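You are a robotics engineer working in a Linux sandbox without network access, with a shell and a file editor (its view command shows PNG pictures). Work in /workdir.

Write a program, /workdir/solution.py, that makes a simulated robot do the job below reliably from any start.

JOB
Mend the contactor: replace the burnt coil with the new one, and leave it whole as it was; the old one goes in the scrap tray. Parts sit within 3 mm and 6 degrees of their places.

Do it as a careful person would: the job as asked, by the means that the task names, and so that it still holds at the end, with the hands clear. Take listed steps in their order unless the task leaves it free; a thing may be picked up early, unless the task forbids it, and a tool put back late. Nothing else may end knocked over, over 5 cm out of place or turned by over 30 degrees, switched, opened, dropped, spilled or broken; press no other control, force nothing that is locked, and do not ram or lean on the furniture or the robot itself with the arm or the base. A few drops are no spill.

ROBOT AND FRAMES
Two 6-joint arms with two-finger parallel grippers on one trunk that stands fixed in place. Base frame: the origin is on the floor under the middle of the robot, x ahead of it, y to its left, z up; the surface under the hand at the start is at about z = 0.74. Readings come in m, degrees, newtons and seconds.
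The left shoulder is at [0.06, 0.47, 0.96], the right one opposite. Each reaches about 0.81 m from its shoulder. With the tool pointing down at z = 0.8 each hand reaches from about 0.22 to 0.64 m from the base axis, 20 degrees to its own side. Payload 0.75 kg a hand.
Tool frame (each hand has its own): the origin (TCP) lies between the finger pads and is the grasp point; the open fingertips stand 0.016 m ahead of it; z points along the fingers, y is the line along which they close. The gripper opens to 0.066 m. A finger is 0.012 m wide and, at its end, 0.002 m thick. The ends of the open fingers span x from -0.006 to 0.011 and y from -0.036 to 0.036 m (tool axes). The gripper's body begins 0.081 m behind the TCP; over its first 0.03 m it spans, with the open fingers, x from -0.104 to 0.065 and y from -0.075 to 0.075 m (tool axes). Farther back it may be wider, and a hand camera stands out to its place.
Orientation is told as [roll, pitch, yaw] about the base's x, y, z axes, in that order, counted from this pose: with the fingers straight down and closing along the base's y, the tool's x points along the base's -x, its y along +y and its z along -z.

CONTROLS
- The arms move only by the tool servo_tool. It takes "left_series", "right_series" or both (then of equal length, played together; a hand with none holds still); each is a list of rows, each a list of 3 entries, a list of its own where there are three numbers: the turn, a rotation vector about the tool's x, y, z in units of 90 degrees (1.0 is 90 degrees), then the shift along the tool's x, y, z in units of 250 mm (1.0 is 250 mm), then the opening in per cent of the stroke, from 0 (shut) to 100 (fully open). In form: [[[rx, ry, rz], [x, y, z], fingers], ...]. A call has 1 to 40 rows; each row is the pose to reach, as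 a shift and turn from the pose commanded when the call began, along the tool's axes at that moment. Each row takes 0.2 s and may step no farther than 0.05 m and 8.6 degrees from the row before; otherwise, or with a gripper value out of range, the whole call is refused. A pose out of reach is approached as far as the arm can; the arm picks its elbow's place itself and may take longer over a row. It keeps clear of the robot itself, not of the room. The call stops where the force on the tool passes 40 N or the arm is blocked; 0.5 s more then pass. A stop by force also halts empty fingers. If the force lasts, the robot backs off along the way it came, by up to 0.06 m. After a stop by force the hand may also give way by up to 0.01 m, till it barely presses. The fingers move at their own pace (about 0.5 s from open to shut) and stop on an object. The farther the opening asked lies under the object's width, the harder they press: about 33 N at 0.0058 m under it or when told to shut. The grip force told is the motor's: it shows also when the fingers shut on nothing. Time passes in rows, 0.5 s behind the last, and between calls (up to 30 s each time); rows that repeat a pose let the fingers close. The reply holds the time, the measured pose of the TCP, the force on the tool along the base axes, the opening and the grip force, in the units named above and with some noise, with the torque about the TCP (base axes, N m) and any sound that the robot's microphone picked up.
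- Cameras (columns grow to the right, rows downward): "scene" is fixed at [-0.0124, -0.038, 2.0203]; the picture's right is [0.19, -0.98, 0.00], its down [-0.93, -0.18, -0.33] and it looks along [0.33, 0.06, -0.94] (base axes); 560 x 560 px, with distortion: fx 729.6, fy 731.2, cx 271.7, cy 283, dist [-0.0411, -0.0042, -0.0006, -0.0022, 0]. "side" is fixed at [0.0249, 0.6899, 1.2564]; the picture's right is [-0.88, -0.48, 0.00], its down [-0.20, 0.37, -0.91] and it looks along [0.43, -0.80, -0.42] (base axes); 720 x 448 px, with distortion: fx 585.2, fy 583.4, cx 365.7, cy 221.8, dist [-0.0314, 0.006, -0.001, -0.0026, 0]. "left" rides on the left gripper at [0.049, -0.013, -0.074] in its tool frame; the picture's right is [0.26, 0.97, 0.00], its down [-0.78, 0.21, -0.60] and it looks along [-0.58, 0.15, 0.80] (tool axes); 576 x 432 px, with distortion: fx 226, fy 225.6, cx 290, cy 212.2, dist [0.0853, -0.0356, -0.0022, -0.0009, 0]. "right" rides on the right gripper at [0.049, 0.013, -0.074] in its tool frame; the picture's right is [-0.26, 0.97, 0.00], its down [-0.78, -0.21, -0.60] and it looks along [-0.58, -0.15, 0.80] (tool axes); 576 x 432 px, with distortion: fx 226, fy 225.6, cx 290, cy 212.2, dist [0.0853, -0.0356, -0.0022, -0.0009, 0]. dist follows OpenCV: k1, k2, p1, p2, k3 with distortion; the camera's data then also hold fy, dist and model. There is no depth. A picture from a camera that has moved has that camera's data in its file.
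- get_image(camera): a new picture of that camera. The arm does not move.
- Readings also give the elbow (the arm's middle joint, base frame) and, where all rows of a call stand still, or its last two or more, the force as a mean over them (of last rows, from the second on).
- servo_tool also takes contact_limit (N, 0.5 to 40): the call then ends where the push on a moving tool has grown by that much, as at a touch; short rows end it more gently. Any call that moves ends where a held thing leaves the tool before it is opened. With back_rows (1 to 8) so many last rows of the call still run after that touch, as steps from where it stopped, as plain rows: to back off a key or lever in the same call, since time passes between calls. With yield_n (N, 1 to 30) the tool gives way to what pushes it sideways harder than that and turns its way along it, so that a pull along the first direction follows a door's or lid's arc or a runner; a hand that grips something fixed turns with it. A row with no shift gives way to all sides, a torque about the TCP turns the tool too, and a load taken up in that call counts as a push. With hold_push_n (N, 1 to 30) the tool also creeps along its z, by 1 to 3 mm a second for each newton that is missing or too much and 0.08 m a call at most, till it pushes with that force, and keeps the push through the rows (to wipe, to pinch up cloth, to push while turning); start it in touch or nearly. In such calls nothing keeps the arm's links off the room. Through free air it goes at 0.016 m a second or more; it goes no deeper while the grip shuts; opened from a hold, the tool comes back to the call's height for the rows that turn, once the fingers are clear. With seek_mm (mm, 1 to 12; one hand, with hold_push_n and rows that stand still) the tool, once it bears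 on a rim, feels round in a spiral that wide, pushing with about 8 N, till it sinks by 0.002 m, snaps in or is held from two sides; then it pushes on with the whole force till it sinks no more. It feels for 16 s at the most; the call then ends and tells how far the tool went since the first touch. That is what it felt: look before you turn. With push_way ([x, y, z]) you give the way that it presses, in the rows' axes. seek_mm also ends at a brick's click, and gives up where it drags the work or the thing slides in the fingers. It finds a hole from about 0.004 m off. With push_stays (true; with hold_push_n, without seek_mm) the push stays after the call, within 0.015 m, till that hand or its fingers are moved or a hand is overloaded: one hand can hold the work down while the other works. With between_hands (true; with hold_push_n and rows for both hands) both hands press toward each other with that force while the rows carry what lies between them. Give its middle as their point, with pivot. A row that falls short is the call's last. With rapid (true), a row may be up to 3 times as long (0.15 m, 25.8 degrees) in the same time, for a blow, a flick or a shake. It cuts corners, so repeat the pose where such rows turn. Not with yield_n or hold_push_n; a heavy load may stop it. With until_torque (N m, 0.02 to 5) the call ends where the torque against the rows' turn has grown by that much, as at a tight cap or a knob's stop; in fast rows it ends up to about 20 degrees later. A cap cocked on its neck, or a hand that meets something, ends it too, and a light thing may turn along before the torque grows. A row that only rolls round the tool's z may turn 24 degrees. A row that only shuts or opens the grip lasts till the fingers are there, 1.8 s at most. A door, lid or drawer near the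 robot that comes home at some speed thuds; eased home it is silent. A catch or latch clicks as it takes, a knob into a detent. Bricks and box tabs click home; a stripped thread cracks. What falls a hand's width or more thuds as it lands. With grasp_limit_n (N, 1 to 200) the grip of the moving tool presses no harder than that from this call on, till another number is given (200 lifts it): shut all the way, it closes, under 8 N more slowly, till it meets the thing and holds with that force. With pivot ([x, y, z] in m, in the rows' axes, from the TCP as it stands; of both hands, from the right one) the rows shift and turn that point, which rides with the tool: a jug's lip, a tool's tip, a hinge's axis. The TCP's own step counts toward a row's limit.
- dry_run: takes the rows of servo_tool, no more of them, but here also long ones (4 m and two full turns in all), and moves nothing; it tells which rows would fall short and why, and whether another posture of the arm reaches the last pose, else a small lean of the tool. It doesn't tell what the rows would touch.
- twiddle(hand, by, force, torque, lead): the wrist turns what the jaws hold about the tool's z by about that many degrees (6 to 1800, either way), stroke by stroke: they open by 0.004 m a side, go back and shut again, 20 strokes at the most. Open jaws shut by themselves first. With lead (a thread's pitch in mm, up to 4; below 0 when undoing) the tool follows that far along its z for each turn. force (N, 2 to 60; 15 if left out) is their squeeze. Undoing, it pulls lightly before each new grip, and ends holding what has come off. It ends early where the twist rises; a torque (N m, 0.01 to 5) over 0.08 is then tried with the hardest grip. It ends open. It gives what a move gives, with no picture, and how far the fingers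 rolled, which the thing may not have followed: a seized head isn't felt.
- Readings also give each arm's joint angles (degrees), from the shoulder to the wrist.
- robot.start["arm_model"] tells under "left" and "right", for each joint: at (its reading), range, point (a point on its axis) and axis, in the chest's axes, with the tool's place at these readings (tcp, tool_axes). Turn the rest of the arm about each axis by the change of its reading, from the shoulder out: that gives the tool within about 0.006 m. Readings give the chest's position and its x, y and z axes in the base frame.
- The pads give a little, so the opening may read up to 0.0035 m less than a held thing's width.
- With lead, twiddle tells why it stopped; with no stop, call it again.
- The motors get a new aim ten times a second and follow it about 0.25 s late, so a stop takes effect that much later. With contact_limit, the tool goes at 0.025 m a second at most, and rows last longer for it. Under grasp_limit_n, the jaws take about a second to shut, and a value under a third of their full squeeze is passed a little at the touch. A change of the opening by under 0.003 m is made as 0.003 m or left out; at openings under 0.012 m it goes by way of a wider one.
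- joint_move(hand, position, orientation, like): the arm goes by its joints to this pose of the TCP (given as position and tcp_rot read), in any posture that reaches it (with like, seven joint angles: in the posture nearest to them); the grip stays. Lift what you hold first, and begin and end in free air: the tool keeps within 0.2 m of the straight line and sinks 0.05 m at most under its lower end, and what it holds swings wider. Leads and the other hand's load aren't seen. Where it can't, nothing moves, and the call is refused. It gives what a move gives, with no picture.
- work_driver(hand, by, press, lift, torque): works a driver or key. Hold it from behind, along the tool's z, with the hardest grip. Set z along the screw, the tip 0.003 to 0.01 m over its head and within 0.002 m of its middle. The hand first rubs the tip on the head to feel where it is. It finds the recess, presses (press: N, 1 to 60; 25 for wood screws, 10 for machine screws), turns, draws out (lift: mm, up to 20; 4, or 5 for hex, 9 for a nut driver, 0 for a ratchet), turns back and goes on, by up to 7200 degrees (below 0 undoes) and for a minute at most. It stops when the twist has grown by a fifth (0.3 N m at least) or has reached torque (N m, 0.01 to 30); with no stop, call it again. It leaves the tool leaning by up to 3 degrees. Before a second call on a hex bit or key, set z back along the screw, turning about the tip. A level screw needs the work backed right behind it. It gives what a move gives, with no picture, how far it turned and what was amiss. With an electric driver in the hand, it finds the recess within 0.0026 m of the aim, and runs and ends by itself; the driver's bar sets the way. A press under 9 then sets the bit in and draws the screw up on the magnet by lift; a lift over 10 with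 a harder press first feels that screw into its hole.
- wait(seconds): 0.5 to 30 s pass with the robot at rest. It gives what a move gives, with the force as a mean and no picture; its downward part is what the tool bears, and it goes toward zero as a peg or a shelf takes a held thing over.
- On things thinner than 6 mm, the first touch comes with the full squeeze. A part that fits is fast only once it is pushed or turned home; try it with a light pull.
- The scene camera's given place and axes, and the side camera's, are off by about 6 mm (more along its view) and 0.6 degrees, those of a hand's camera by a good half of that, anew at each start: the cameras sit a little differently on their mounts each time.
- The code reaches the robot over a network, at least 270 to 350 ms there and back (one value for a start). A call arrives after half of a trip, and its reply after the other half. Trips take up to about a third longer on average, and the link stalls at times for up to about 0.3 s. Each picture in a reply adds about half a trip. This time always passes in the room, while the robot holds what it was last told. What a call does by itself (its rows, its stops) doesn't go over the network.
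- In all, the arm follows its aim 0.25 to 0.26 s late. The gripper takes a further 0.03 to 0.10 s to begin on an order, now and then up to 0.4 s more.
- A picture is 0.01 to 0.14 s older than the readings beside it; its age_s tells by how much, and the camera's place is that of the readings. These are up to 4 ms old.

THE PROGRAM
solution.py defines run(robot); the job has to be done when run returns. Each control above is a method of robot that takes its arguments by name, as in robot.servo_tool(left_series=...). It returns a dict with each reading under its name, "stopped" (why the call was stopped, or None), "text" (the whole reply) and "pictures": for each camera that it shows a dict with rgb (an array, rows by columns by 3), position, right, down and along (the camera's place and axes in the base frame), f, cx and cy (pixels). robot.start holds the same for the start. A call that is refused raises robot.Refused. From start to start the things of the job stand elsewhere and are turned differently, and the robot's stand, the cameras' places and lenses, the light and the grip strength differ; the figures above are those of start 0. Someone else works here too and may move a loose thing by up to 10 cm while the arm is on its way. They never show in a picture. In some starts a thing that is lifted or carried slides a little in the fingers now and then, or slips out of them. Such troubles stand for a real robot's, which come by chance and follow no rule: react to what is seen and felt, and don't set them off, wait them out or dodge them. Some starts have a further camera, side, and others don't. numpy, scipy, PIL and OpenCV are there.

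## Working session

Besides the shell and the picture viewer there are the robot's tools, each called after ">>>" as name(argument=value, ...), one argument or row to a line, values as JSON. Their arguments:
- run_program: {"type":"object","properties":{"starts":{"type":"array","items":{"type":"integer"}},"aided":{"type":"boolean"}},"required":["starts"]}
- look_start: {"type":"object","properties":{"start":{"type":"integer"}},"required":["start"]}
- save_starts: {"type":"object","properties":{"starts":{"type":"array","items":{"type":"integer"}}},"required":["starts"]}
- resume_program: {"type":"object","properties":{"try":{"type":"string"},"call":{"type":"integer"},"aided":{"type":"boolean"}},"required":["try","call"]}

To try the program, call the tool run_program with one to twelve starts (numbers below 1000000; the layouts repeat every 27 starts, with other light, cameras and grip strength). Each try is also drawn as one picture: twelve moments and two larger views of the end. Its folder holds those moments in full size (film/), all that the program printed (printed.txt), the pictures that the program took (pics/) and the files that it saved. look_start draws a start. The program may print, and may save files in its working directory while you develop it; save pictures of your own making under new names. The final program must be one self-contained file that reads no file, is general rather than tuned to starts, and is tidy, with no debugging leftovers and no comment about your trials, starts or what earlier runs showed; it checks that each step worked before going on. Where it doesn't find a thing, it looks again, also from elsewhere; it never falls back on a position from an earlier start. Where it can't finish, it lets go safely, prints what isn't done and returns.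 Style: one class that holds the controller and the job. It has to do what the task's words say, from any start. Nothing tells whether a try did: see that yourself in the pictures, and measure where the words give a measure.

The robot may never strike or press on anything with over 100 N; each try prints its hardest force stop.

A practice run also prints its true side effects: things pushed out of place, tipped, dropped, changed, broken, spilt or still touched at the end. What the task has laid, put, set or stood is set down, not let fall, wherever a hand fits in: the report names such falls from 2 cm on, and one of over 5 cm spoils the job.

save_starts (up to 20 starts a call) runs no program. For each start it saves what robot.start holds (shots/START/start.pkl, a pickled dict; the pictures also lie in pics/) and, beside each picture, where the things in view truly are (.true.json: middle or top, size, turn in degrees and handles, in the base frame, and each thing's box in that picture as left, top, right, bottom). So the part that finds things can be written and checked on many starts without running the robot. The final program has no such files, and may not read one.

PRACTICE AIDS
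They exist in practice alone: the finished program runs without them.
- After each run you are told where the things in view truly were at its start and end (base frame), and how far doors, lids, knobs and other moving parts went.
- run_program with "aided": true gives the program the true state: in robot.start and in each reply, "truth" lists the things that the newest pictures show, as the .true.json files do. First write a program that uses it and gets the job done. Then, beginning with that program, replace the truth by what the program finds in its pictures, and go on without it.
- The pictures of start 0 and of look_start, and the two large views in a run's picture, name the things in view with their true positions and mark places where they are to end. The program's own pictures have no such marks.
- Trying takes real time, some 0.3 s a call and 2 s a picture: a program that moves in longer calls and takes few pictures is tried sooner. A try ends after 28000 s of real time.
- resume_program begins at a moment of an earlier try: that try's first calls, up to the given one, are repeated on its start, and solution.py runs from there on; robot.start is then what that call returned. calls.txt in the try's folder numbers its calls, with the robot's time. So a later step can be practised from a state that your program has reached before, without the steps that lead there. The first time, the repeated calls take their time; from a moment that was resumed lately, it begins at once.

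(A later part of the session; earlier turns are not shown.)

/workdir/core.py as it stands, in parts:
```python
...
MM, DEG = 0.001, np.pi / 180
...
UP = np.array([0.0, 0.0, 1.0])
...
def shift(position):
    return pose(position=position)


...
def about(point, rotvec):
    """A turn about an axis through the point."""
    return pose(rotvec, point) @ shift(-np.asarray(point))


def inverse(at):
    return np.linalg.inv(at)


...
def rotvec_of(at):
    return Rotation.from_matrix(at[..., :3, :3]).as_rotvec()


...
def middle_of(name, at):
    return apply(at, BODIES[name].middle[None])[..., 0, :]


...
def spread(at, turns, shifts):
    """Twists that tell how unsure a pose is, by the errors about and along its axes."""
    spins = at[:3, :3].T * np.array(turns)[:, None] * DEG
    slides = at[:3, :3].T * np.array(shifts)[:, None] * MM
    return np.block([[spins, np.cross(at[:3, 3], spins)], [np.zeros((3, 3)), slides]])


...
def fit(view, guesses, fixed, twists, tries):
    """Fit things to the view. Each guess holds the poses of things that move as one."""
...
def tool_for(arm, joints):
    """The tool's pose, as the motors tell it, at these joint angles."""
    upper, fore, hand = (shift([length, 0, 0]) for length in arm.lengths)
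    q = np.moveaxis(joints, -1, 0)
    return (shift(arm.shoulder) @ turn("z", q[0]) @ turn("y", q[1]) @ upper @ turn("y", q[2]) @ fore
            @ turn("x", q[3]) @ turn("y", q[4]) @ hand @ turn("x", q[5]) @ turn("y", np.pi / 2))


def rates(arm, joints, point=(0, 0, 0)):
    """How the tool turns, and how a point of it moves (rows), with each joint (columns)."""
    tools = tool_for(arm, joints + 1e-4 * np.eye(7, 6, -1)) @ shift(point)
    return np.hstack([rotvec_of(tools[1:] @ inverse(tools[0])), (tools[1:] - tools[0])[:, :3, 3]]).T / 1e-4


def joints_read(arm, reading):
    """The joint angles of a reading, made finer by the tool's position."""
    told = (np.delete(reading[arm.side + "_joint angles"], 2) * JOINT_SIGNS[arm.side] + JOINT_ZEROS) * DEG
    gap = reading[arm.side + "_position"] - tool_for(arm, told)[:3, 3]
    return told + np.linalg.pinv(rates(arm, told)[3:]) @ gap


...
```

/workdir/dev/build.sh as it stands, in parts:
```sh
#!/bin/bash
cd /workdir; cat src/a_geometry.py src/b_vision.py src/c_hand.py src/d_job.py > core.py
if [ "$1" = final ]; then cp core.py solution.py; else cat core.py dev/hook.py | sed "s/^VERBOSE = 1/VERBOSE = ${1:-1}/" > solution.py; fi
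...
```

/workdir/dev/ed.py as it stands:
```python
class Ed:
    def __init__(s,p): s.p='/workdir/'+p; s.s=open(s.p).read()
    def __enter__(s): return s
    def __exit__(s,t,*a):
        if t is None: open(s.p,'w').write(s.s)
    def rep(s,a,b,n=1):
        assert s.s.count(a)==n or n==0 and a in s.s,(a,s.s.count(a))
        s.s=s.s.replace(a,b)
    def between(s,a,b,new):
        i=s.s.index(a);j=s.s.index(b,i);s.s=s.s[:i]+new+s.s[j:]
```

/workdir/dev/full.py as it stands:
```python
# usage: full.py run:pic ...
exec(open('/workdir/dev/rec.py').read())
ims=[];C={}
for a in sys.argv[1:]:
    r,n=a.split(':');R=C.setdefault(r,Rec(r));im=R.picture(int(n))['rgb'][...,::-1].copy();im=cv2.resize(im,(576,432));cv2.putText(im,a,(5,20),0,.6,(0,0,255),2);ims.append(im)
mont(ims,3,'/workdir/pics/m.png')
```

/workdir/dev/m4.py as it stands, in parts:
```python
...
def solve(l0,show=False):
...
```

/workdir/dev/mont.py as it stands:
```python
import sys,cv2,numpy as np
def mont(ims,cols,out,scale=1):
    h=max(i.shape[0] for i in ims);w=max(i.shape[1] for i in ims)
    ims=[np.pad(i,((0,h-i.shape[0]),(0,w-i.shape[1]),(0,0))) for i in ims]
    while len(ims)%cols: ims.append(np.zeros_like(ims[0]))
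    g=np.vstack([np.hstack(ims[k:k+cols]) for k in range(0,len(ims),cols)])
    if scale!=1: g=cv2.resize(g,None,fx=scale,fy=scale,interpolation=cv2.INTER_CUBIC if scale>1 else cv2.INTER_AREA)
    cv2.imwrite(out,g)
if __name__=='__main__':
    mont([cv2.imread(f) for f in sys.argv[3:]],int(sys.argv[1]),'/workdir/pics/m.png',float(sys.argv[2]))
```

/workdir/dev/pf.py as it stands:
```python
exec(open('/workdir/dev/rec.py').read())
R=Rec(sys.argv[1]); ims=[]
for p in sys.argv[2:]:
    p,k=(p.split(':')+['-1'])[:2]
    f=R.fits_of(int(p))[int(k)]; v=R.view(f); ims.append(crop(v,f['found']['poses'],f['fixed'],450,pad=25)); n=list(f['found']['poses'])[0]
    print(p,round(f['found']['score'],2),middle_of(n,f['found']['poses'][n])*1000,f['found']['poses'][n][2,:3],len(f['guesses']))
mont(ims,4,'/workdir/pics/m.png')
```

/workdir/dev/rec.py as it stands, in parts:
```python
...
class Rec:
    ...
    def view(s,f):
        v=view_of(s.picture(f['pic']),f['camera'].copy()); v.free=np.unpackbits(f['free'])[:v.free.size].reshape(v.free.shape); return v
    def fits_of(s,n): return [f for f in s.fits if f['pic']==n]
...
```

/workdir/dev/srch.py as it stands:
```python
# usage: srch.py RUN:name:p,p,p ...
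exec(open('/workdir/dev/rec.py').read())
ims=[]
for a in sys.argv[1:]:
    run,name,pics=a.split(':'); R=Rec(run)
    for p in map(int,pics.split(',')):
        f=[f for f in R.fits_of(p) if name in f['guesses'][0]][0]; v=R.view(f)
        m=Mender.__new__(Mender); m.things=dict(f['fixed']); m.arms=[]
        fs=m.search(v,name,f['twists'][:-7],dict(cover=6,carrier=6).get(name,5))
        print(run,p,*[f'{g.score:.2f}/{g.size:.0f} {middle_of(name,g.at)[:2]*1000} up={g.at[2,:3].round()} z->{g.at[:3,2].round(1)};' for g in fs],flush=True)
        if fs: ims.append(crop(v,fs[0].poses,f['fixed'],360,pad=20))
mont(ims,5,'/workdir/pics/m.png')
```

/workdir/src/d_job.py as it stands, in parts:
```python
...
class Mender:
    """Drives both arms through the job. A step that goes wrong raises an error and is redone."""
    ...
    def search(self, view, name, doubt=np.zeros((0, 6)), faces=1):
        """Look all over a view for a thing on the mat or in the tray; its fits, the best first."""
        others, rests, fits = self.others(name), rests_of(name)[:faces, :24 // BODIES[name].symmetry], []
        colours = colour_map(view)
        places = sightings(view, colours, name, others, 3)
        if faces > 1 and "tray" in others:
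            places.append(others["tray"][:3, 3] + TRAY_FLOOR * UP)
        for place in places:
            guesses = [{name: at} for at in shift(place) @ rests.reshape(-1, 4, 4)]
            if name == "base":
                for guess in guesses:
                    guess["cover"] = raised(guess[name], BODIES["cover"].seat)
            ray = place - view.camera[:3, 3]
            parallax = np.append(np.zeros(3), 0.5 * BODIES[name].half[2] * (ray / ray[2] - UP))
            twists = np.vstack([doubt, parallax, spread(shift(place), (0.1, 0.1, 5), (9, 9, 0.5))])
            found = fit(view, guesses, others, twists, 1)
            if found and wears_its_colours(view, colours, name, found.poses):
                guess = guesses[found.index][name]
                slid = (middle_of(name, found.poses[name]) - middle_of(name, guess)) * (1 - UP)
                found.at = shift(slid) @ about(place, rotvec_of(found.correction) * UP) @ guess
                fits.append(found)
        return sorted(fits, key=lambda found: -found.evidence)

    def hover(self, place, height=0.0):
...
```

```bash
cd /workdir; grep -v '^     mv\|mount' runs/044_start160/log.txt | cut -c1-190 | grep -v "fit p.*s=0.[0-3]" | head -120
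```

```text
   fit p0 ['armature'] s=0.65 n=86 u=1.1 d=[ -1.13 -10.03  -0.01] r=[ 0.   -0.    1.47]
   fit p0 ['armature'] s=0.64 n=86 u=2.0 d=[-2.17 17.9   0.01] r=[-0.   -0.    1.34]
   fit p0 ['armature'] s=0.57 n=80 u=2.2 d=[15.74 -9.11  0.02] r=[0.   0.   4.44]
  t=399 p0 SEARCH armature 0.65/86 [360.13 297.86] up=[0. 0. 1.]; 0.64/86 [359.97 297.15] up=[0. 0. 1.]; 0.57/80 [615.48 -57.24] up=[0. 0. 1.];
   fit p1 ['armature'] s=0.88 n=189 u=2.1 d=[-2.69 22.38 -0.67] r=[0.98 0.9  2.49]
   fit p1 ['armature'] s=0.89 n=189 u=2.3 d=[ -0.79 -24.11  -1.1 ] r=[-1.5   0.79  1.99]
   fit p1 ['armature'] s=0.89 n=189 u=0.7 d=[-1.44 -3.45 -0.66] r=[-0.42  0.84  2.27]
   fit none ['armature']
  t=403 p1 SEARCH armature 0.89/189 [364.09 293.44] up=[1. 0. 0.]; 0.89/189 [364.17 293.37] up=[-1.  0.  0.]; 0.88/189 [364.09 293.33] up=[1. 0. 0.];
t=403 call 4 p2 PLAN armature->seat left via=aside up=[1. 0. 0.]>[0. 1. 0.] from [363.56 306.91 762.18] lean -40 span 0.304 roll -35 to [427.82  20.   791.49] lean 50 span 0.501 roll -108
   fit p2 ['armature'] s=0.76 n=176 u=1.9 d=[ 10.6  -14.04   1.94] r=[-0.   -0.   -1.36]
   fit p3 ['armature'] s=0.63 n=277 u=1.1 d=[-0.64  4.87  1.13] r=[-0.   0.   0.2]
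  t=423 descend touch=True e=[ 1.25  1.1  27.76] F=[-16.2, 7.7, 23.1]
  t=426 descend touch=False e=[-1.15  0.2   1.51] F=[13.1, -0.9, -9.4]
  t=432 grip 15.5 F=[8.2, -0.8, -4.7] skew=[ 1.07 -4.03 -2.39] off=[ 4.84 -2.24 -6.11]
   fit p4 ['armature'] s=0.48 n=149 u=0.1 d=[-0. -0. -0.] r=[ 0.01  0.   -0.01]
   fit p4 ['armature'] s=0.72 n=154 u=1.1 d=[-0.62 -0.1  -0.99] r=[ 0.2   0.32 -0.32]
   fit p4 ['armature'] s=0.78 n=153 u=0.9 d=[-0.81 -0.16 -1.17] r=[-0.11  2.36 -0.56]
  t=442 descend touch=True e=[ 1.19 -2.73 30.13] F=[-9.2, 14.8, 12.3]
   fit p5 ['armature'] s=0.55 n=206 u=0.9 d=[-2.67 -3.61 -1.66] r=[-0.08 -0.02 -0.27]
t=448 call 31 p6 PLAN armature->seat left via=aside up=[-0.  1. -0.]>[0. 0. 1.] from [437.35  25.43 792.5 ] lean 45 span 0.486 roll 95 to [545.5  320.   756.96] lean -45 span 0.381 roll 48
   fit p6 ['armature'] s=0.83 n=185 u=2.5 d=[-16.57 -10.26   2.81] r=[-0.01 -0.04 -1.67]
   fit p7 ['armature'] s=0.76 n=233 u=1.4 d=[ 0.53  0.07 -1.25] r=[-0.01  0.01  2.86]
  t=472 descend touch=False e=[-0.16 -0.31 -0.4 ] F=[-7.5, 6.9, 4.5]
  t=478 grip 19.5 F=[-4.7, 3.5, 3.8] skew=[ 1.61 -4.16 -0.93] off=[-1.47  7.44 -3.5 ]
   fit p8 ['armature'] s=0.62 n=209 u=0.9 d=[-0.59 -0.5  -0.23] r=[ 0.27 -0.03 -0.03]
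   fit p8 ['armature'] s=0.70 n=203 u=0.9 d=[-0.57 -0.53 -1.05] r=[ 0.43 -1.69 -0.02]
  t=486 p8 grip moved [-0.98  0.46  0.5 ] [0.28 1.69 0.3 ]
  t=491 descend touch=True e=[ 2.53 -0.42 27.97] F=[-7.2, 1.4, 9.9]
   fit p9 ['armature'] s=0.75 n=218 u=1.0 d=[ 4.84  1.59 -2.35] r=[-0.03  0.01 -0.83]
t=496 call 61 p10 PLAN armature->seat left via=seat up=[-0.  0.  1.]>[0. 0. 1.] from [564.18 321.62 764.16] lean 10 span 0.493 roll -19 to [502.67 153.43 810.26] lean 10 span 0.527 roll 61
Trouble: the armature is not where it was expected.
   fit p11 ['armature'] s=0.95 n=81 u=0.7 d=[-0.84 -0.2  -0.  ] r=[-0.    0.   -3.36]
   fit p11 ['armature'] s=0.63 n=70 u=0.6 d=[1.47 0.37 0.  ] r=[ 0.    0.   -2.67]
   fit p11 ['armature'] s=0.93 n=81 u=3.9 d=[-31.05   0.5   -0.03] r=[-0.   -0.    9.99]
  t=514 p11 SEARCH armature 0.95/81 [543.95 308.06] up=[0. 0. 1.]; 0.93/81 [544.63 307.76] up=[0. 0. 1.]; 0.63/70 [515.84 309.62] up=[0. 0. 1.];
   fit p12 ['armature'] s=0.58 n=173 u=1.2 d=[-0.78  5.18  1.99] r=[ 0.82 -0.26 -3.22]
   fit p12 ['armature'] s=0.92 n=195 u=2.1 d=[-19.49   0.33   1.4 ] r=[-0.11  0.54 -3.54]
   fit p12 ['armature'] s=0.92 n=195 u=1.4 d=[10.85 -0.92  1.45] r=[-0.11  0.09 -3.53]
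   fit none ['armature']
  t=519 p12 SEARCH armature 0.92/195 [547.27 301.17] up=[0. 0. 1.]; 0.92/195 [547.27 301.19] up=[0. 0. 1.]; 0.58/173 [519.35 309.11] up=[ 0. -1.  0.];
t=519 call 71 p13 PLAN armature->seat left via=seat up=[0. 0. 1.]>[0. 0. 1.] from [546.61 301.21 764.16] lean 10 span 0.482 roll -21 to [502.67 153.43 810.26] lean 10 span 0.527 roll 60
   fit p13 ['armature'] s=0.62 n=241 u=0.8 d=[2.08 3.83 0.14] r=[ 0.    0.   -0.55]
   fit p14 ['armature'] s=0.58 n=263 u=0.6 d=[-0.3   0.14  0.59] r=[-0.   -0.    0.46]
  t=534 descend touch=True e=[ 0.46  0.78 20.66] F=[-8.6, 2.1, 17.7]
  t=537 descend touch=False e=[-1.54  0.18  1.98] F=[5.9, -1.5, -7.9]
  t=541 grip 19.5 F=[0.2, 0.2, 6.7] skew=[ 1.23 -4.16 -2.4 ] off=[ 4.84 -2.24  3.34]
   fit p15 ['armature'] s=0.42 n=167 u=0.2 d=[-0.    0.01  0.01] r=[ 0.   -0.01  0.01]
   fit p15 ['armature'] s=0.61 n=170 u=1.1 d=[ 0.02 -0.12 -0.05] r=[ 0.04 -0.24  0.65]
   fit p15 ['armature'] s=0.60 n=177 u=0.7 d=[ 0.79  0.28 -1.18] r=[ 0.03 -1.34  0.33]
  t=546 call 90 HEARD None STOP stopped in row 9 (left hand): the held thing left the tool; the commanded pose is now the measured one F=[7.6, -4.5, 3.0] w=0.0
Trouble: the armature left the fingers.
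   fit p16 ['armature'] s=0.69 n=81 u=0.9 d=[-6.7  -1.57 -0.01] r=[ 0.   -0.    2.15]
   fit p16 ['armature'] s=0.65 n=80 u=2.6 d=[23.09  2.48  0.03] r=[ 0.    0.   -3.28]
   fit p16 ['armature'] s=0.56 n=80 u=2.2 d=[15.84 -9.15  0.02] r=[0.   0.   4.46]
  t=556 p16 SEARCH armature 0.69/81 [524.19 257.04] up=[0. 0. 1.]; 0.65/80 [523.06 258.47] up=[0. 0. 1.]; 0.56/80 [615.58 -57.28] up=[0. 0. 1.];
   fit p17 ['base', 'new coil'] s=0.76 n=975 u=2.0 d=[ 3.75 -2.46  0.07] r=[-0.17 -0.23  0.01]
   fit p17 ['armature'] s=0.84 n=192 u=1.3 d=[2.84 3.54 0.11] r=[-0.65  0.86 -2.  ]
   fit p17 ['armature'] s=0.86 n=192 u=0.2 d=[-0.37 -0.21  0.49] r=[-0.83  0.33  0.06]
   fit p17 ['armature'] s=0.86 n=192 u=0.1 d=[-0.15 -0.07  0.31] r=[-0.01  0.18  0.03]
  t=561 p17 PERCH armature [502.67 152.77 794.1 ] 0.71
   fit p18 ['armature'] s=0.40 n=207 u=2.8 d=[24.97  4.25  1.12] r=[ 0.15 -0.52  4.41]
   fit p18 ['armature'] s=0.44 n=204 u=2.1 d=[-20.56  -0.15   0.3 ] r=[0.12 0.41 1.47]
   fit p18 ['armature'] s=0.64 n=204 u=1.6 d=[12.92  1.54  0.06] r=[0.07 0.06 4.28]
   fit none ['armature']
  t=587 p18 SEARCH armature 0.64/204 [523.61 254.  ] up=[-1.  0.  0.]; 0.44/204 [523.36 255.28] up=[-1.  0.  0.]; 0.40/207 [519.74 255.68] up=[0. 0. 1.];
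   fit p19 ['armature'] s=0.58 n=221 u=2.9 d=[24.81  1.4   0.67] r=[-0.78 -0.46  5.07]
   fit p19 ['armature'] s=0.73 n=212 u=2.4 d=[-21.36  -2.08  -0.54] r=[-0.66  0.46  3.61]
   fit p19 ['armature'] s=0.72 n=213 u=1.6 d=[12.11  0.74 -0.39] r=[-0.51  0.1   3.64]
   fit none ['armature']
  t=592 p19 SEARCH armature 0.72/213 [523.11 255.37] up=[-1.  0.  0.]; 0.73/212 [523.2  255.41] up=[-1.  0.  0.]; 0.58/221 [518.22 254.5 ] up=[-1.  0.  0.];
t=592 call 102 p20 PLAN armature->seat left via=aside up=[-1.  0.  0.]>[0. 1. 0.] from [510.95 254.59 763.49] lean 50 span 0.380 roll -140 to [416.51  53.03 790.18] lean -40 span 0.437 roll 
Trouble: the armature is not where it was expected.
   fit p21 ['armature'] s=0.70 n=81 u=1.0 d=[-8.6  -1.93 -0.01] r=[ 0.   -0.    1.99]
   fit p21 ['armature'] s=0.72 n=81 u=2.5 d=[21.48  0.03  0.02] r=[0.   0.   3.83]
   fit p21 ['armature'] s=0.50 n=77 u=1.1 d=[ 0.72 -6.29  0.  ] r=[0.   0.   4.33]
  t=615 p21 SEARCH armature 0.70/81 [524.12 257.28] up=[0. 0. 1.]; 0.72/81 [523.25 256.61] up=[0. 0. 1.]; 0.50/77 [600.46 -54.42] up=[0. 0. 1.];
   fit p22 ['armature'] s=0.43 n=201 u=2.1 d=[-19.92  -0.36   0.61] r=[-0.08  0.36  1.8 ]
   fit p22 ['armature'] s=0.47 n=199 u=1.9 d=[12.6   4.13  2.12] r=[ 0.09 -0.46  5.11]
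   fit none ['armature']
  t=619 p22 SEARCH armature 0.47/199 [523.95 256.78] up=[0. 0. 1.]; 0.43/201 [523.04 255.34] up=[-1.  0.  0.]; 0.39/205 [519.22 255.68] up=[0. 0. 1.];
   fit p23 ['armature'] s=0.45 n=202 u=2.1 d=[-19.93  -0.57   0.34] r=[0.08 0.28 1.63]
   fit p23 ['armature'] s=0.45 n=203 u=1.3 d=[11.26  2.49  0.62] r=[ 0.07 -0.08  1.99]
   fit none ['armature']
  t=625 p23 SEARCH armature 0.45/203 [523.01 255.44] up=[1. 0. 0.]; 0.45/202 [523.14 255.64] up=[-1.  0.  0.]; 0.39/210 [518.68 253.76] up=[-1.  0.  0.];
   fit p24 ['armature'] s=0.40 n=208 u=2.8 d=[25.04  4.54  1.19] r=[ 0.22 -0.48  4.49]
   fit p24 ['armature'] s=0.49 n=202 u=2.4 d=[-19.52   1.59   1.54] r=[-0.18  0.11  5.24]
   fit none ['armature']
  t=630 p24 SEARCH armature 0.49/202 [523.34 257.08] up=[0. 0. 1.]; 0.40/208 [518.94 255.86] up=[0. 0. 1.]; 0.37/206 [522.23 257.28] up=[1. 0. 0.];
   fit p25 ['armature'] s=0.40 n=111 u=1.9 d=[-1.97 25.61 13.3 ] r=[ 3.14 -2.53  1.79]
   fit p25 ['armature'] s=0.40 n=115 u=1.8 d=[ 4.98 24.87 12.06] r=[ 3.04 -2.14  1.46]
   fit none ['armature']
  t=642 p25 SEARCH armature 0.40/115 [518.42  76.12] up=[0. 0. 1.]; 0.40/111 [518.75  78.46] up=[0. 0. 1.]; 0.34/91 [738.67 -46.36] up=[-1.  0.  0.];
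   fit p26 ['base', 'new coil'] s=0.86 n=1008 u=2.0 d=[-1.66 -5.4   1.46] r=[-0.82  1.04 -0.12]
   fit p26 ['armature'] s=0.72 n=179 u=2.5 d=[4.72 8.69 1.17] r=[-3.39 -0.52 -1.94]
   fit p26 ['armature'] s=0.84 n=182 u=2.0 d=[-0.42  3.66  0.67] r=[17.97  1.78  1.05]
   fit p26 ['armature'] s=0.85 n=182 u=0.1 d=[-0.11  0.12  0.24] r=[ 0.6   0.43 -0.13]
  t=656 p26 PERCH armature [523.11 255.37 750.  ] 0.85
t=656 call 122 p27 PLAN armature->seat left via=aside up=[-1.   0.   0.3]>[0. 1. 0.] from [510.96 257.29 765.1 ] lean 47 span 0.405 roll -111 to [416.51  53.03 790.18] lean -40 span 0.437 ro
   fit p27 ['armature'] s=0.42 n=155 u=2.4 d=[17.85  8.86  2.84] r=[ 0.   -0.01  4.06]
Trouble: the armature is not where it was expected.
   fit p28 ['armature'] s=0.72 n=81 u=0.7 d=[-2.66 -2.19 -0.  ] r=[ 0.   -0.    2.74]
   fit p28 ['armature'] s=0.70 n=81 u=3.0 d=[26.59  1.7   0.03] r=[0.   0.   3.93]
   fit p28 ['armature'] s=0.51 n=77 u=1.2 d=[ 1.8 -6.5  0. ] r=[0.  0.  4.4]
  t=690 p28 SEARCH armature 0.72/81 [524.09 256.95] up=[0. 0. 1.]; 0.70/81 [522.97 256.52] up=[0. 0. 1.]; 0.51/77 [601.54 -54.64] up=[0. 0. 1.];
   fit p29 ['armature'] s=0.60 n=204 u=2.3 d=[-21.06  -1.81  -0.03] r=[-0.04  0.15  3.96]
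   fit p29 ['armature'] s=0.41 n=205 u=1.4 d=[11.93  2.06  1.25] r=[ 0.04 -0.32  0.88]
   fit none ['armature']
  t=695 p29 SEARCH armature 0.60/204 [524.05 259.07] up=[-1.  0.  0.]; 0.41/205 [523.66 260.18] up=[1. 0. 0.]; 0.34/208 [519.86 262.38] up=[0. 0. 1.];
   fit p30 ['armature'] s=0.65 n=204 u=2.4 d=[-21.15  -1.49   0.22] r=[0.08 0.14 4.54]
   fit p30 ['armature'] s=0.55 n=205 u=1.6 d=[12.8   1.46  0.81] r=[ 0.03 -0.2   3.87]
   fit none ['armature']
  t=701 p30 SEARCH armature 0.65/204 [524.05 258.51] up=[-1.  0.  0.]; 0.55/205 [523.94 258.51] up=[1. 0. 0.]; 0.37/207 [520.39 260.12] up=[0. 0. 1.];
   fit p31 ['armature'] s=0.42 n=206 u=3.2 d=[25.49  5.75  0.81] r=[-0.11 -0.48 -8.12]
   fit p31 ['armature'] s=0.63 n=204 u=2.3 d=[-21.09  -1.53   0.2 ] r=[-0.02  0.06  3.9 ]
   fit p31 ['armature'] s=0.55 n=205 u=1.4 d=[12.69  1.65  0.77] r=[-0.22 -0.29  1.84]
   fit none ['armature']
  t=706 p31 SEARCH armature 0.63/204 [523.93 258.93] up=[1. 0. 0.]; 0.55/205 [523.82 259.34] up=[1. 0. 0.]; 0.42/206 [520.14 262.15] up=[0. 0. 1.];
   fit p32 ['armature'] s=0.40 n=118 u=1.7 d=[ 4.68 23.58 12.6 ] r=[ 3.18 -2.1   1.64]
   fit none ['armature']
```

```bash
cd /workdir; python3 dev/pf.py 044_start160 17:3 18:2 19:1 20 22:1 26:3 27 29:0; cp pics/m.png pics/m2.png; python3 dev/full.py 044_start160:18 044_start160:20 044_start160:27;  grep -v '^     mv\|mount' runs/044_start160/log.txt | grep 'fit p\(10\|20\) '
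```

```text
17 0.86 [522.09 257.75 750.81] [ 1.   -0.03 -0.02] 1
18 0.64 [523.61 254.   750.06] [-1.  0.  0.] 60
19 0.73 [523.2  255.41 749.46] [-1.    0.01 -0.01] 60
20 0.3 [529.38 266.79 752.33] [-1. -0.  0.] 1
22 0.43 [523.04 255.34 750.61] [-1.    0.01 -0.  ] 60
26 0.85 [522.68 261.84 751.98] [ 0.96 -0.01  0.26] 1
27 0.42 [540.53 270.7  754.81] [-0.96  0.01  0.26] 1
29 0.34 [519.86 262.38 748.63] [-0.   -0.01  1.  ] 60
   fit p10 ['armature'] s=0.38 n=251 u=0.7 d=[-0.42  1.56 -0.07] r=[ 0.01 -0.   -2.36]
   fit p20 ['armature'] s=0.30 n=204 u=2.0 d=[ 6.27 11.42  2.33] r=[ 0.   -0.    6.75]
```

View /workdir/pics/m2.png

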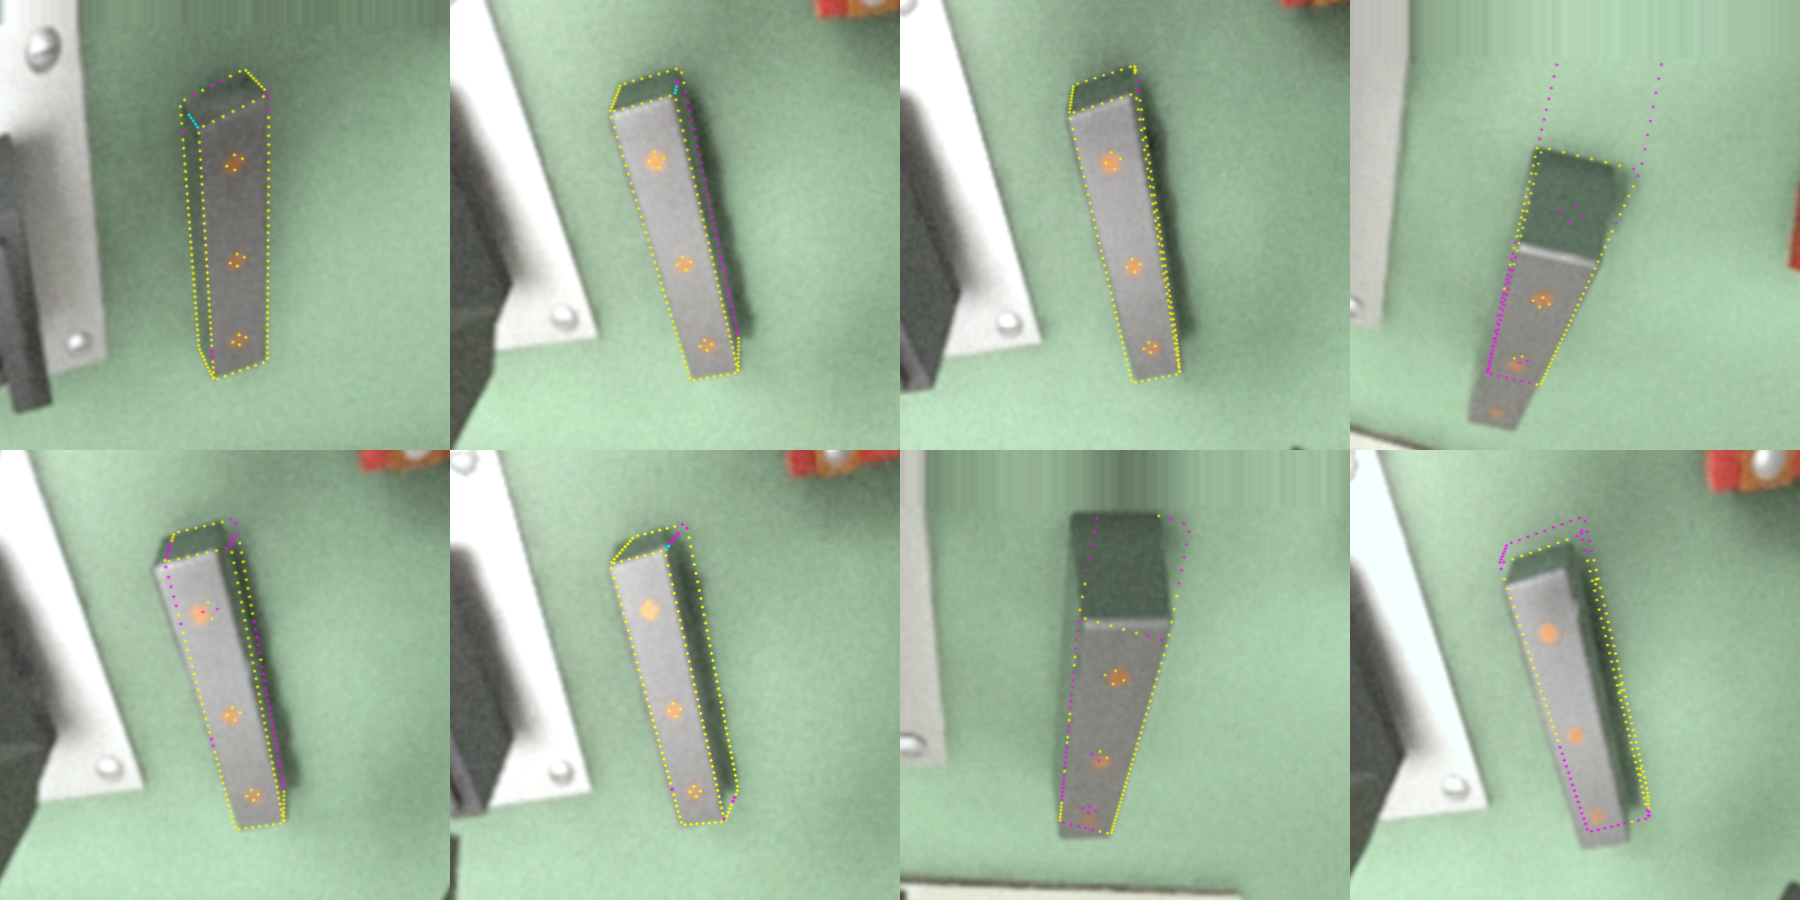

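View /workdir/pics/m.png

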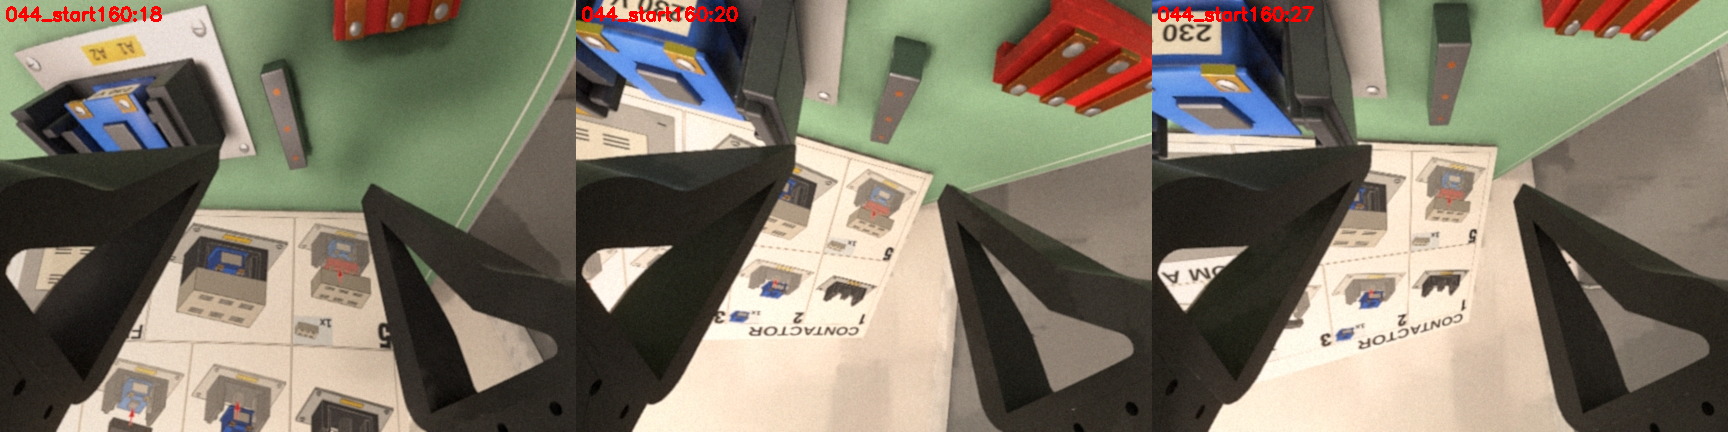

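```bash
cd /workdir; python3 - <<'E'
exec(open('/workdir/dev/ed.py').read())
with Ed('src/d_job.py') as e:
    e.rep('''                guess = guesses[found.index][name]
                slid = (middle_of(name, found.poses[name]) - middle_of(name, guess)) * (1 - UP)
                found.at = shift(slid) @ about(place, rotvec_of(found.correction) * UP) @ guess
''','''                guess = guesses[found.index][name]
                found = fit(view, [found.poses], others, twists / 2, 20) or found
                slid = (middle_of(name, found.poses[name]) - middle_of(name, guess)) * (1 - UP)
                spin = rotvec_of(found.poses[name] @ inverse(guess)) * UP
                found.at = shift(slid) @ about(place, spin) @ guess
''')
E
dev/build.sh 2; export OMP_NUM_THREADS=1 OPENBLAS_NUM_THREADS=1
python3 dev/srch.py 044_start160:armature:18,19,22,23,24,29,30,31,25 | cut -c1-250 &
cat > dev/u4.py <<'E'
# wide retry of see_loose on recorded fits
exec(open('/workdir/dev/rec.py').read())
around = shift(np.mgrid[-2:3, -2:3, :1].reshape(3, -1, 1).transpose(1,2,0) * 12 * MM)
n=0
for d in sorted(glob.glob('/workdir/runs/'+sys.argv[1])):
    R=Rec(d.split('/')[-1])
    for f in R.fits:
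        if f['tries']!=30 or len(f['twists'])!=12 or (f['found'] and f['found']['score']>.75): continue
        name=list(f['guesses'][0])[0]; v=R.view(f); G=np.array([g[name] for g in f['guesses']]); t0=time.time()
        g=fit(v,[{name:a} for a in (around@G).reshape(-1,4,4)],f['fixed'],f['twists'],4); old=f['found']['score'] if f['found'] else 0; n+=1
        if g and (g.score>old+.05 or old<.45):
            print(d[-12:],f['pic'],name,f'{old:.2f}->{g.score:.2f}/{g.size:.0f}',(middle_of(name,g.poses[name])-middle_of(name,G[0]))*1000,'from old',f['found'] and (middle_of(name,g.poses[name])-middle_of(name,f['found']['poses'][name]))*1000,f'{time.time()-t0:.1f}s',flush=True)
print(n)
E
python3 dev/u4.py '044*' > /tmp/u4.txt; wait; cat /tmp/u4.txt
```

```text
1511 core.py
044_start160 18 0.66/204 [523.46 254.11] up=[-1.  0.  0.] z->[-0.1  1.   0. ]; 0.65/204 [523.59 254.05] up=[-1.  0.  0.] z->[-0.1  1.   0. ]; 0.49/202 [524.29 256.87] up=[0. 0. 1.] z->[0. 0. 1.];
044_start160 19 0.75/213 [523.15 255.36] up=[-1.  0.  0.] z->[-0.1  1.   0. ]; 0.75/214 [523.03 255.35] up=[-1.  0.  0.] z->[-0.1  1.   0. ]; 0.74/212 [523.12 255.34] up=[-1.  0.  0.] z->[-0.1  1.   0. ];
044_start160 22 0.61/201 [523.06 254.15] up=[-1.  0.  0.] z->[-0.1  1.   0. ]; 0.49/199 [523.81 257.12] up=[0. 0. 1.] z->[0. 0. 1.]; 0.49/200 [524.   257.02] up=[0. 0. 1.] z->[0. 0. 1.];
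044_start160 23 0.61/202 [523.27 254.4 ] up=[1. 0. 0.] z->[ 0.1 -1.   0. ]; 0.60/202 [523.22 254.36] up=[-1.  0.  0.] z->[-0.1  1.   0. ]; 0.59/202 [523.59 254.33] up=[-1.  0.  0.] z->[-0.1  1.   0. ];
044_start160 24 0.63/204 [522.8  254.09] up=[1. 0. 0.] z->[ 0.1 -1.   0. ]; 0.50/201 [523.37 257.04] up=[0. 0. 1.] z->[0. 0. 1.]; 0.49/201 [523.58 256.98] up=[0. 0. 1.] z->[0. 0. 1.];
044_start160 29 0.62/205 [523.76 259.12] up=[1. 0. 0.] z->[ 0.1 -1.   0. ]; 0.60/203 [523.97 258.95] up=[-1.  0.  0.] z->[-0.1  1.   0. ]; 0.49/200 [524.67 262.01] up=[0. 0. 1.] z->[0. 0. 1.];
044_start160 30 0.65/204 [523.99 258.6 ] up=[1. 0. 0.] z->[ 0.1 -1.   0. ]; 0.65/204 [524.04 258.52] up=[-1.  0.  0.] z->[-0.1  1.   0. ]; 0.51/201 [524.42 261.26] up=[0. 0. 1.] z->[0. 0. 1.];
044_start160 31 0.62/204 [523.88 258.69] up=[1. 0. 0.] z->[ 0.1 -1.   0. ]; 0.60/204 [523.78 258.71] up=[1. 0. 0.] z->[ 0.1 -1.   0. ]; 0.52/201 [523.39 261.73] up=[0. 0. 1.] z->[0. 0. 1.];
044_start160 25 0.42/111 [519.04  78.95] up=[0. 0. 1.] z->[0. 0. 1.]; 0.41/112 [518.98  78.79] up=[0. 0. 1.] z->[0. 0. 1.]; 0.35/91 [738.15 -46.2 ] up=[-1.  0.  0.] z->[1.  0.1 0. ];
044_start160 10 armature 0.38->0.91/154 [-15.67 -18.01   0.23] from old [-15.24 -19.57   0.3 ] 0.9s
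044_start160 20 armature 0.30->0.48/173 [  4.49 -30.33   0.95] from old [ -1.78 -41.75  -1.37] 2.4s
044_start160 27 armature 0.42->0.42/155 [20.33 10.32  0.33] from old [ 2.48  1.45 -2.5 ] 2.4s
044_start160 33 armature 0.32->0.47/179 [26.31 11.47  3.71] from old [13.73  2.83 -2.62] 2.5s
044_start160 40 armature 0.40->0.44/125 [-0.18  7.77  0.51] from old [-19.09  -1.3   -4.25] 2.4s
044_start160 47 armature 0.43->0.42/147 [20.71 10.34  1.91] from old [ 2.22  1.01 -1.63] 2.3s
044_start160 60 armature 0.36->0.43/191 [25.16  9.86  4.97] from old [24.22 29.63  4.84] 2.3s
044_start160 67 armature 0.43->0.49/171 [28.97 11.65  2.9 ] from old [1.64 0.19 0.01] 2.2s
15
```

```bash
cd /workdir; export OMP_NUM_THREADS=1 OPENBLAS_NUM_THREADS=1
cat > dev/u5.py <<'E'
exec(open('/workdir/dev/rec.py').read())
R=Rec('044_start160'); ims=[]
for p in (2,5,6,9,10,12,18,20,22,27,33,40,47,60,67):
    f=R.fits_of(p)[0]; v=R.view(f); name='armature'; hover=len(f['guesses'])>1
    D=f['twists'][:6]/(1 if hover else np.array([0.05,0.05,1,1.3,1.3,0.5])[:,None]); fx=f['fixed']
    whole={k:fx[k] for k in ('base','new coil')}
    for scale,tries in ((1,24),(2,60)):
        b=fit(v,[whole],{k:a for k,a in fx.items() if k not in whole},D*scale,tries)
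        if b and b.score>.45: break
    if not b: print(p,'no base'); continue
    c=inverse(b.correction); eye=v.camera[:3,3].copy(); v.camera=c@v.camera
    print(p,f'base x{scale} {b.score:.2f}/{b.size:.0f} r={rotvec_of(c)/DEG} d={(v.camera[:3,3]-eye)*1000}',end=' ')
    tool=shift(v.camera[:3,3]); D=spread(tool,[.5]*3,[1.2]*3)
    if hover:
        m=Mender.__new__(Mender); m.things=dict(fx); m.arms=[]; g=m.search(v,name,D,5)[0]
    else:
        at=f['guesses'][0][name]; D=D*np.array([0.05,0.05,1,1.3,1.3,0.5])[:,None]
        around = shift(np.mgrid[-2:3, -2:3, :1].reshape(3, -1).T * 12 * MM)
        g=fit(v,[{name:a} for a in around@at],fx,np.vstack([D,f['twists'][6:]]),4)
    print(f"{f['found']['score']:.2f} -> {g.score:.2f}/{g.size:.0f}",middle_of(name,g.poses[name])*1000,flush=True)
E
python3 dev/u5.py
```

```text
2 base x2 0.00/150 r=[-0.04  0.01 -0.08] d=[-0.1  -0.16  0.02] 0.76 -> 0.76/174 [374.47 278.9  750.17]
5 base x1 0.56/863 r=[ 1.4   1.59 -2.68] d=[-20.42  -8.07   4.41] 0.55 -> 0.84/245 [416.94   6.41 777.55]
6 no base
9 no base
10 base x1 0.87/73 r=[ 1.19  0.3  -0.23] d=[-1.64  2.05 -2.63] 0.38 -> 0.89/144 [544.72 308.38 747.94]
12 base x1 0.76/619 r=[ 1.25 -0.74 -0.29] d=[-5.45  5.58 -1.3 ] 0.58 -> 0.91/139 [543.99 309.91 748.84]
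18 base x1 0.83/943 r=[ 0.61 -0.94 -0.27] d=[-2.7   3.49 -1.48] 0.40 -> 0.64/204 [523.39 258.96 750.1 ]
20 base x2 0.30/613 r=[  2.16   7.35 -11.19] d=[5.22 8.96 7.18] 0.30 -> 0.55/205 [546.63 253.13 750.04]
22 base x1 0.81/854 r=[ 0.58 -0.91 -0.28] d=[-2.28  3.72 -1.6 ] 0.39 -> 0.62/201 [523.2  259.16 750.69]
27 base x2 0.51/615 r=[ 0.87  4.82 -3.71] d=[-10.84  -3.66   4.44] 0.42 -> 0.41/165 [523.78 258.62 751.91]
33 base x2 0.33/574 r=[ 0.62  9.44 -4.06] d=[-0.92 -1.88 10.24] 0.32 -> 0.48/204 [533.62 256.49 750.03]
40 base x1 0.45/601 r=[ 1.97  2.77 -3.14] d=[-13.05  -6.37  -0.69] 0.40 -> 0.49/159 [527.53 259.14 751.64]
47 base x2 0.41/615 r=[ 3.33  3.11 -3.09] d=[-9.82 -9.44 -0.29] 0.43 -> 0.54/153 [529.72 258.76 752.12]
60 base x2 0.29/544 r=[ 0.81  3.86 -2.86] d=[-8.27 -4.42  0.46] 0.36 -> 0.66/201 [535.86 258.99 750.07]
67 base x2 0.36/491 r=[-1.14  5.77 -3.33] d=[-1.6   0.45  5.6 ] 0.43 -> 0.47/188 [541.34 259.25 749.7 ]
```

```bash
cd /workdir; export OMP_NUM_THREADS=1 OPENBLAS_NUM_THREADS=1
cat > dev/j0.py <<'E'
exec(open('/workdir/dev/rec.py').read())
import zlib
def state(R,k):
    d=pickle.loads(zlib.decompress(R.states[k][2])); m=Mender.__new__(Mender);vars(m).update(d['rest']);m.arms=[SimpleNamespace(**x) for x in d['arms']]; return m
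def fixes(R,least=.68):
    """(pic, side, q, true tool, believed tool, holds?) for good base fits"""
    m=state(R,max(R.states)); arms={a.side:a for a in m.arms}; out=[]
    for f in R.fits:
        if 'base' in f['guesses'][0] and len(f['guesses'])==1 and f['found'] and f['found']['score']>least and len(f['twists'])==6:
            c=R.log[R.calls[f['pic']]]; side=c[1]['camera']; arm=arms[side]; q=joints_read(arm,c[2])
            corr=f['found']['poses']['base']@inverse(f['guesses'][0]['base'])
            out.append(SimpleNamespace(pic=f['pic'],arm=arm,q=q,true=inverse(corr)@f['camera']@inverse(arm.mount),thought=f['camera']@inverse(arm.mount),w=c[2][side+'_grip_width']))
    return m,out
def err(a,b): return np.append(rotvec_of(a@inverse(b))/DEG,(a-b)[:3,3]*1000)
E
cat > dev/j1.py <<'E'
exec(open('/workdir/dev/j0.py').read())
for run in sys.argv[1:]:
    R=Rec(run); m,F=fixes(R); print(run); last=None
    for x in F:
        if last is not None and np.abs(x.q-last).sum()<12*DEG: continue
        last=x.q; read=tool_for(x.arm,x.q); e=err(x.true,read)
        J=rates(x.arm,x.q); dq=np.linalg.solve(J,np.append(e[:3]*DEG,e[3:]*MM))/DEG
        print(f'{x.pic:3d}',x.arm.side[0],(x.q/DEG).round(),'e',e.round(1),'dq',dq.round(1),'w',round(x.w*1000))
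E
python3 dev/j1.py 042_start160 044_start160 042_start154 043_start157 | cut -c1-200
```

```text
Traceback (most recent call last):
  File "/workdir/dev/j1.py", line 3, in <module>
    R=Rec(run); m,F=fixes(R); print(run); last=None
                    ~~~~~^^^
  File "<string>", line 10, in fixes
  File "<string>", line 551, in joints_read
KeyError: 'left_joint angles'
```

```bash
cd /workdir; export OMP_NUM_THREADS=1 OPENBLAS_NUM_THREADS=1
python3 - <<'E'
exec(open('/workdir/dev/ed.py').read())
with Ed('dev/j0.py') as e:
    e.rep("c=R.log[R.calls[f['pic']]]; side=c[1]['camera']; arm=arms[side]; q=joints_read(arm,c[2])","side,c=reading(R,f['pic']); arm=arms[side]; q=joints_read(arm,c)")
    e.rep("c[2][side+'_grip_width']","c[side+'_grip_width']")
    e.rep("def fixes(","""def reading(R,pic):
    i=R.calls[pic]; side=R.log[i][1]['camera']
    return side,next((c[2] for c in R.log[i::-1] if side+'_joint angles' in c[2]),R.start)
def fixes(""")
E
python3 dev/j1.py 042_start160 044_start160 042_start154 043_start157 | cut -c1-200
```

```text
042_start160
  1 l [-32. -40.  56.  -9.  69.  61.] e [ 0.7 -4.  -1.6  0.3  1.3  1.7] dq [-0.8 -2.3  3.8  2.5 -4.5  0.7] w 66
  2 l [-32. -35.  53. -12.  70.  60.] e [ 0.5 -4.2 -1.4  0.9  2.2  1.4] dq [-0.7 -2.6  4.3  2.4 -4.9  1. ] w 66
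 18 l [-23. -41.  71. -36.  56.  83.] e [ 1.7 -4.1 -0.9 -1.5  7.4 -2.1] dq [-0.3 -2.3  3.9  1.7 -4.5  2.3] w 66
 19 l [-25. -36.  68. -38.  54.  84.] e [ 1.7 -4.  -0.8 -1.3  7.  -2.2] dq [-0.4 -2.1  3.9  1.6 -4.4  2.2] w 66
 32 l [-30. -36.  58. -17.  65.  64.] e [ 0.8 -4.1 -1.5  0.2  3.2  0.3] dq [-0.6 -2.4  4.1  2.3 -4.7  1.3] w 47
 84 l [-29. -71. 100.  -2.  64.  -1.] e [ 0.5 -3.5 -1.9  0.1  2.6  8.3] dq [-0.9 -2.6  1.6  2.4 -1.8 -0.1] w 66
 92 l [-35. -55.  76.  -1.  56.  -2.] e [ 0.1 -2.8 -2.3  2.  -0.7  6.3] dq [-0.4 -1.3  1.2  1.5 -2.1  1.5] w 66
100 l [-28. -71. 100.  -2.  63.  -0.] e [ 0.8 -3.3 -2.  -1.   3.4  8.4] dq [-0.9 -2.6  1.7  2.6 -1.5 -0.1] w 66
044_start160
 17 l [-35. -55.  76.  -1.  55.  -2.] e [ 0.1 -2.9 -2.4  1.7 -0.2  6. ] dq [-0.4 -1.4  1.4  1.5 -2.3  1.5] w 66
 26 l [-25. -55.  75.  -1.  62.  -2.] e [ 0.9 -3.9 -2.3  0.5  3.2  6.2] dq [-0.6 -2.4  3.   2.5 -3.7  0.9] w 66
042_start154
  1 l [-55. -42.  58.   0.  74.  35.] e [-2.9 -0.7 -3.3 -2.1 -3.7  4.6] dq [-0.  -2.   2.6 -1.1 -3.4  3.6] w 66
  5 l [-55. -39.  55.   1.  77.  32.] e [-3.1 -0.4 -3.3 -2.1 -3.4  4.8] dq [ 0.1 -2.1  2.8 -1.3 -3.5  3.6] w 66
  6 l [-55. -37.  59.   1.  71.  31.] e [-2.9 -0.4 -3.2 -2.  -3.6  4. ] dq [ 0.  -1.9  2.6 -1.2 -3.4  3.6] w 66
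 17 r [ 56. -36.  58.  14.  52. -41.] e [ 3.3  1.6 -5.9  2.1  5.4  7.1] dq [-0.4 -1.1  1.5  2.5 -3.1  4.2] w 66
 18 r [ 57. -30.  53.  11.  53. -44.] e [ 3.4  1.4 -5.8  2.   6.1  6.5] dq [-0.4 -1.2  1.6  2.5 -3.2  4.1] w 66
 24 l [-50. -47.  78. -16.  48.  47.] e [-2.9 -2.6 -2.4  0.8 -0.1  7. ] dq [ 0.2 -2.2  3.  -1.5 -4.   4.5] w 47
 30 l [-56. -34.  55.   2.  75.  30.] e [-3.  -0.3 -3.3 -2.7 -3.7  3.8] dq [-0.1 -2.1  3.1 -1.1 -3.7  3.5] w 19
 42 l [-57. -78. 109.   0.  60.  -3.] e [-2.5  0.2 -2.9 -3.7 -0.3 11.2] dq [ 0.3 -2.7  0.8 -1.7 -0.1  4.1] w 66
 68 l [-55. -55.  75.   1.  60.  -3.] e [-2.9 -0.8 -3.2 -2.1 -1.8  7.6] dq [ 0.3 -2.2  2.3 -1.7 -3.   4.1] w 66
 77 l [-57. -77. 109.   2.  60.  -4.] e [-2.5  0.5 -2.8 -4.3 -0.3 11.7] dq [ 0.4 -2.8  0.8 -1.9 -0.   4.2] w 66
043_start157
 12 r [ 50. -32.  55.  28.  48. -55.] e [-1.2 -1.4  0.3 -4.8  4.2 -1.8] dq [ 1.2  0.1 -0.2 -2.6 -0.6  2. ] w 48
 18 l [-51. -37.  60.  -3.  59.  42.] e [-1.3  3.1  1.4 -1.  12.   5.2] dq [ 1.9 -1.8  2.3 -3.8  0.5  2. ] w 19
 33 l [-50. -40.  60.  -1.  65.  41.] e [-1.6  3.3  1.3 -1.7 11.7  5.9] dq [ 2.  -1.9  2.3 -4.   0.5  2.1] w 55
```

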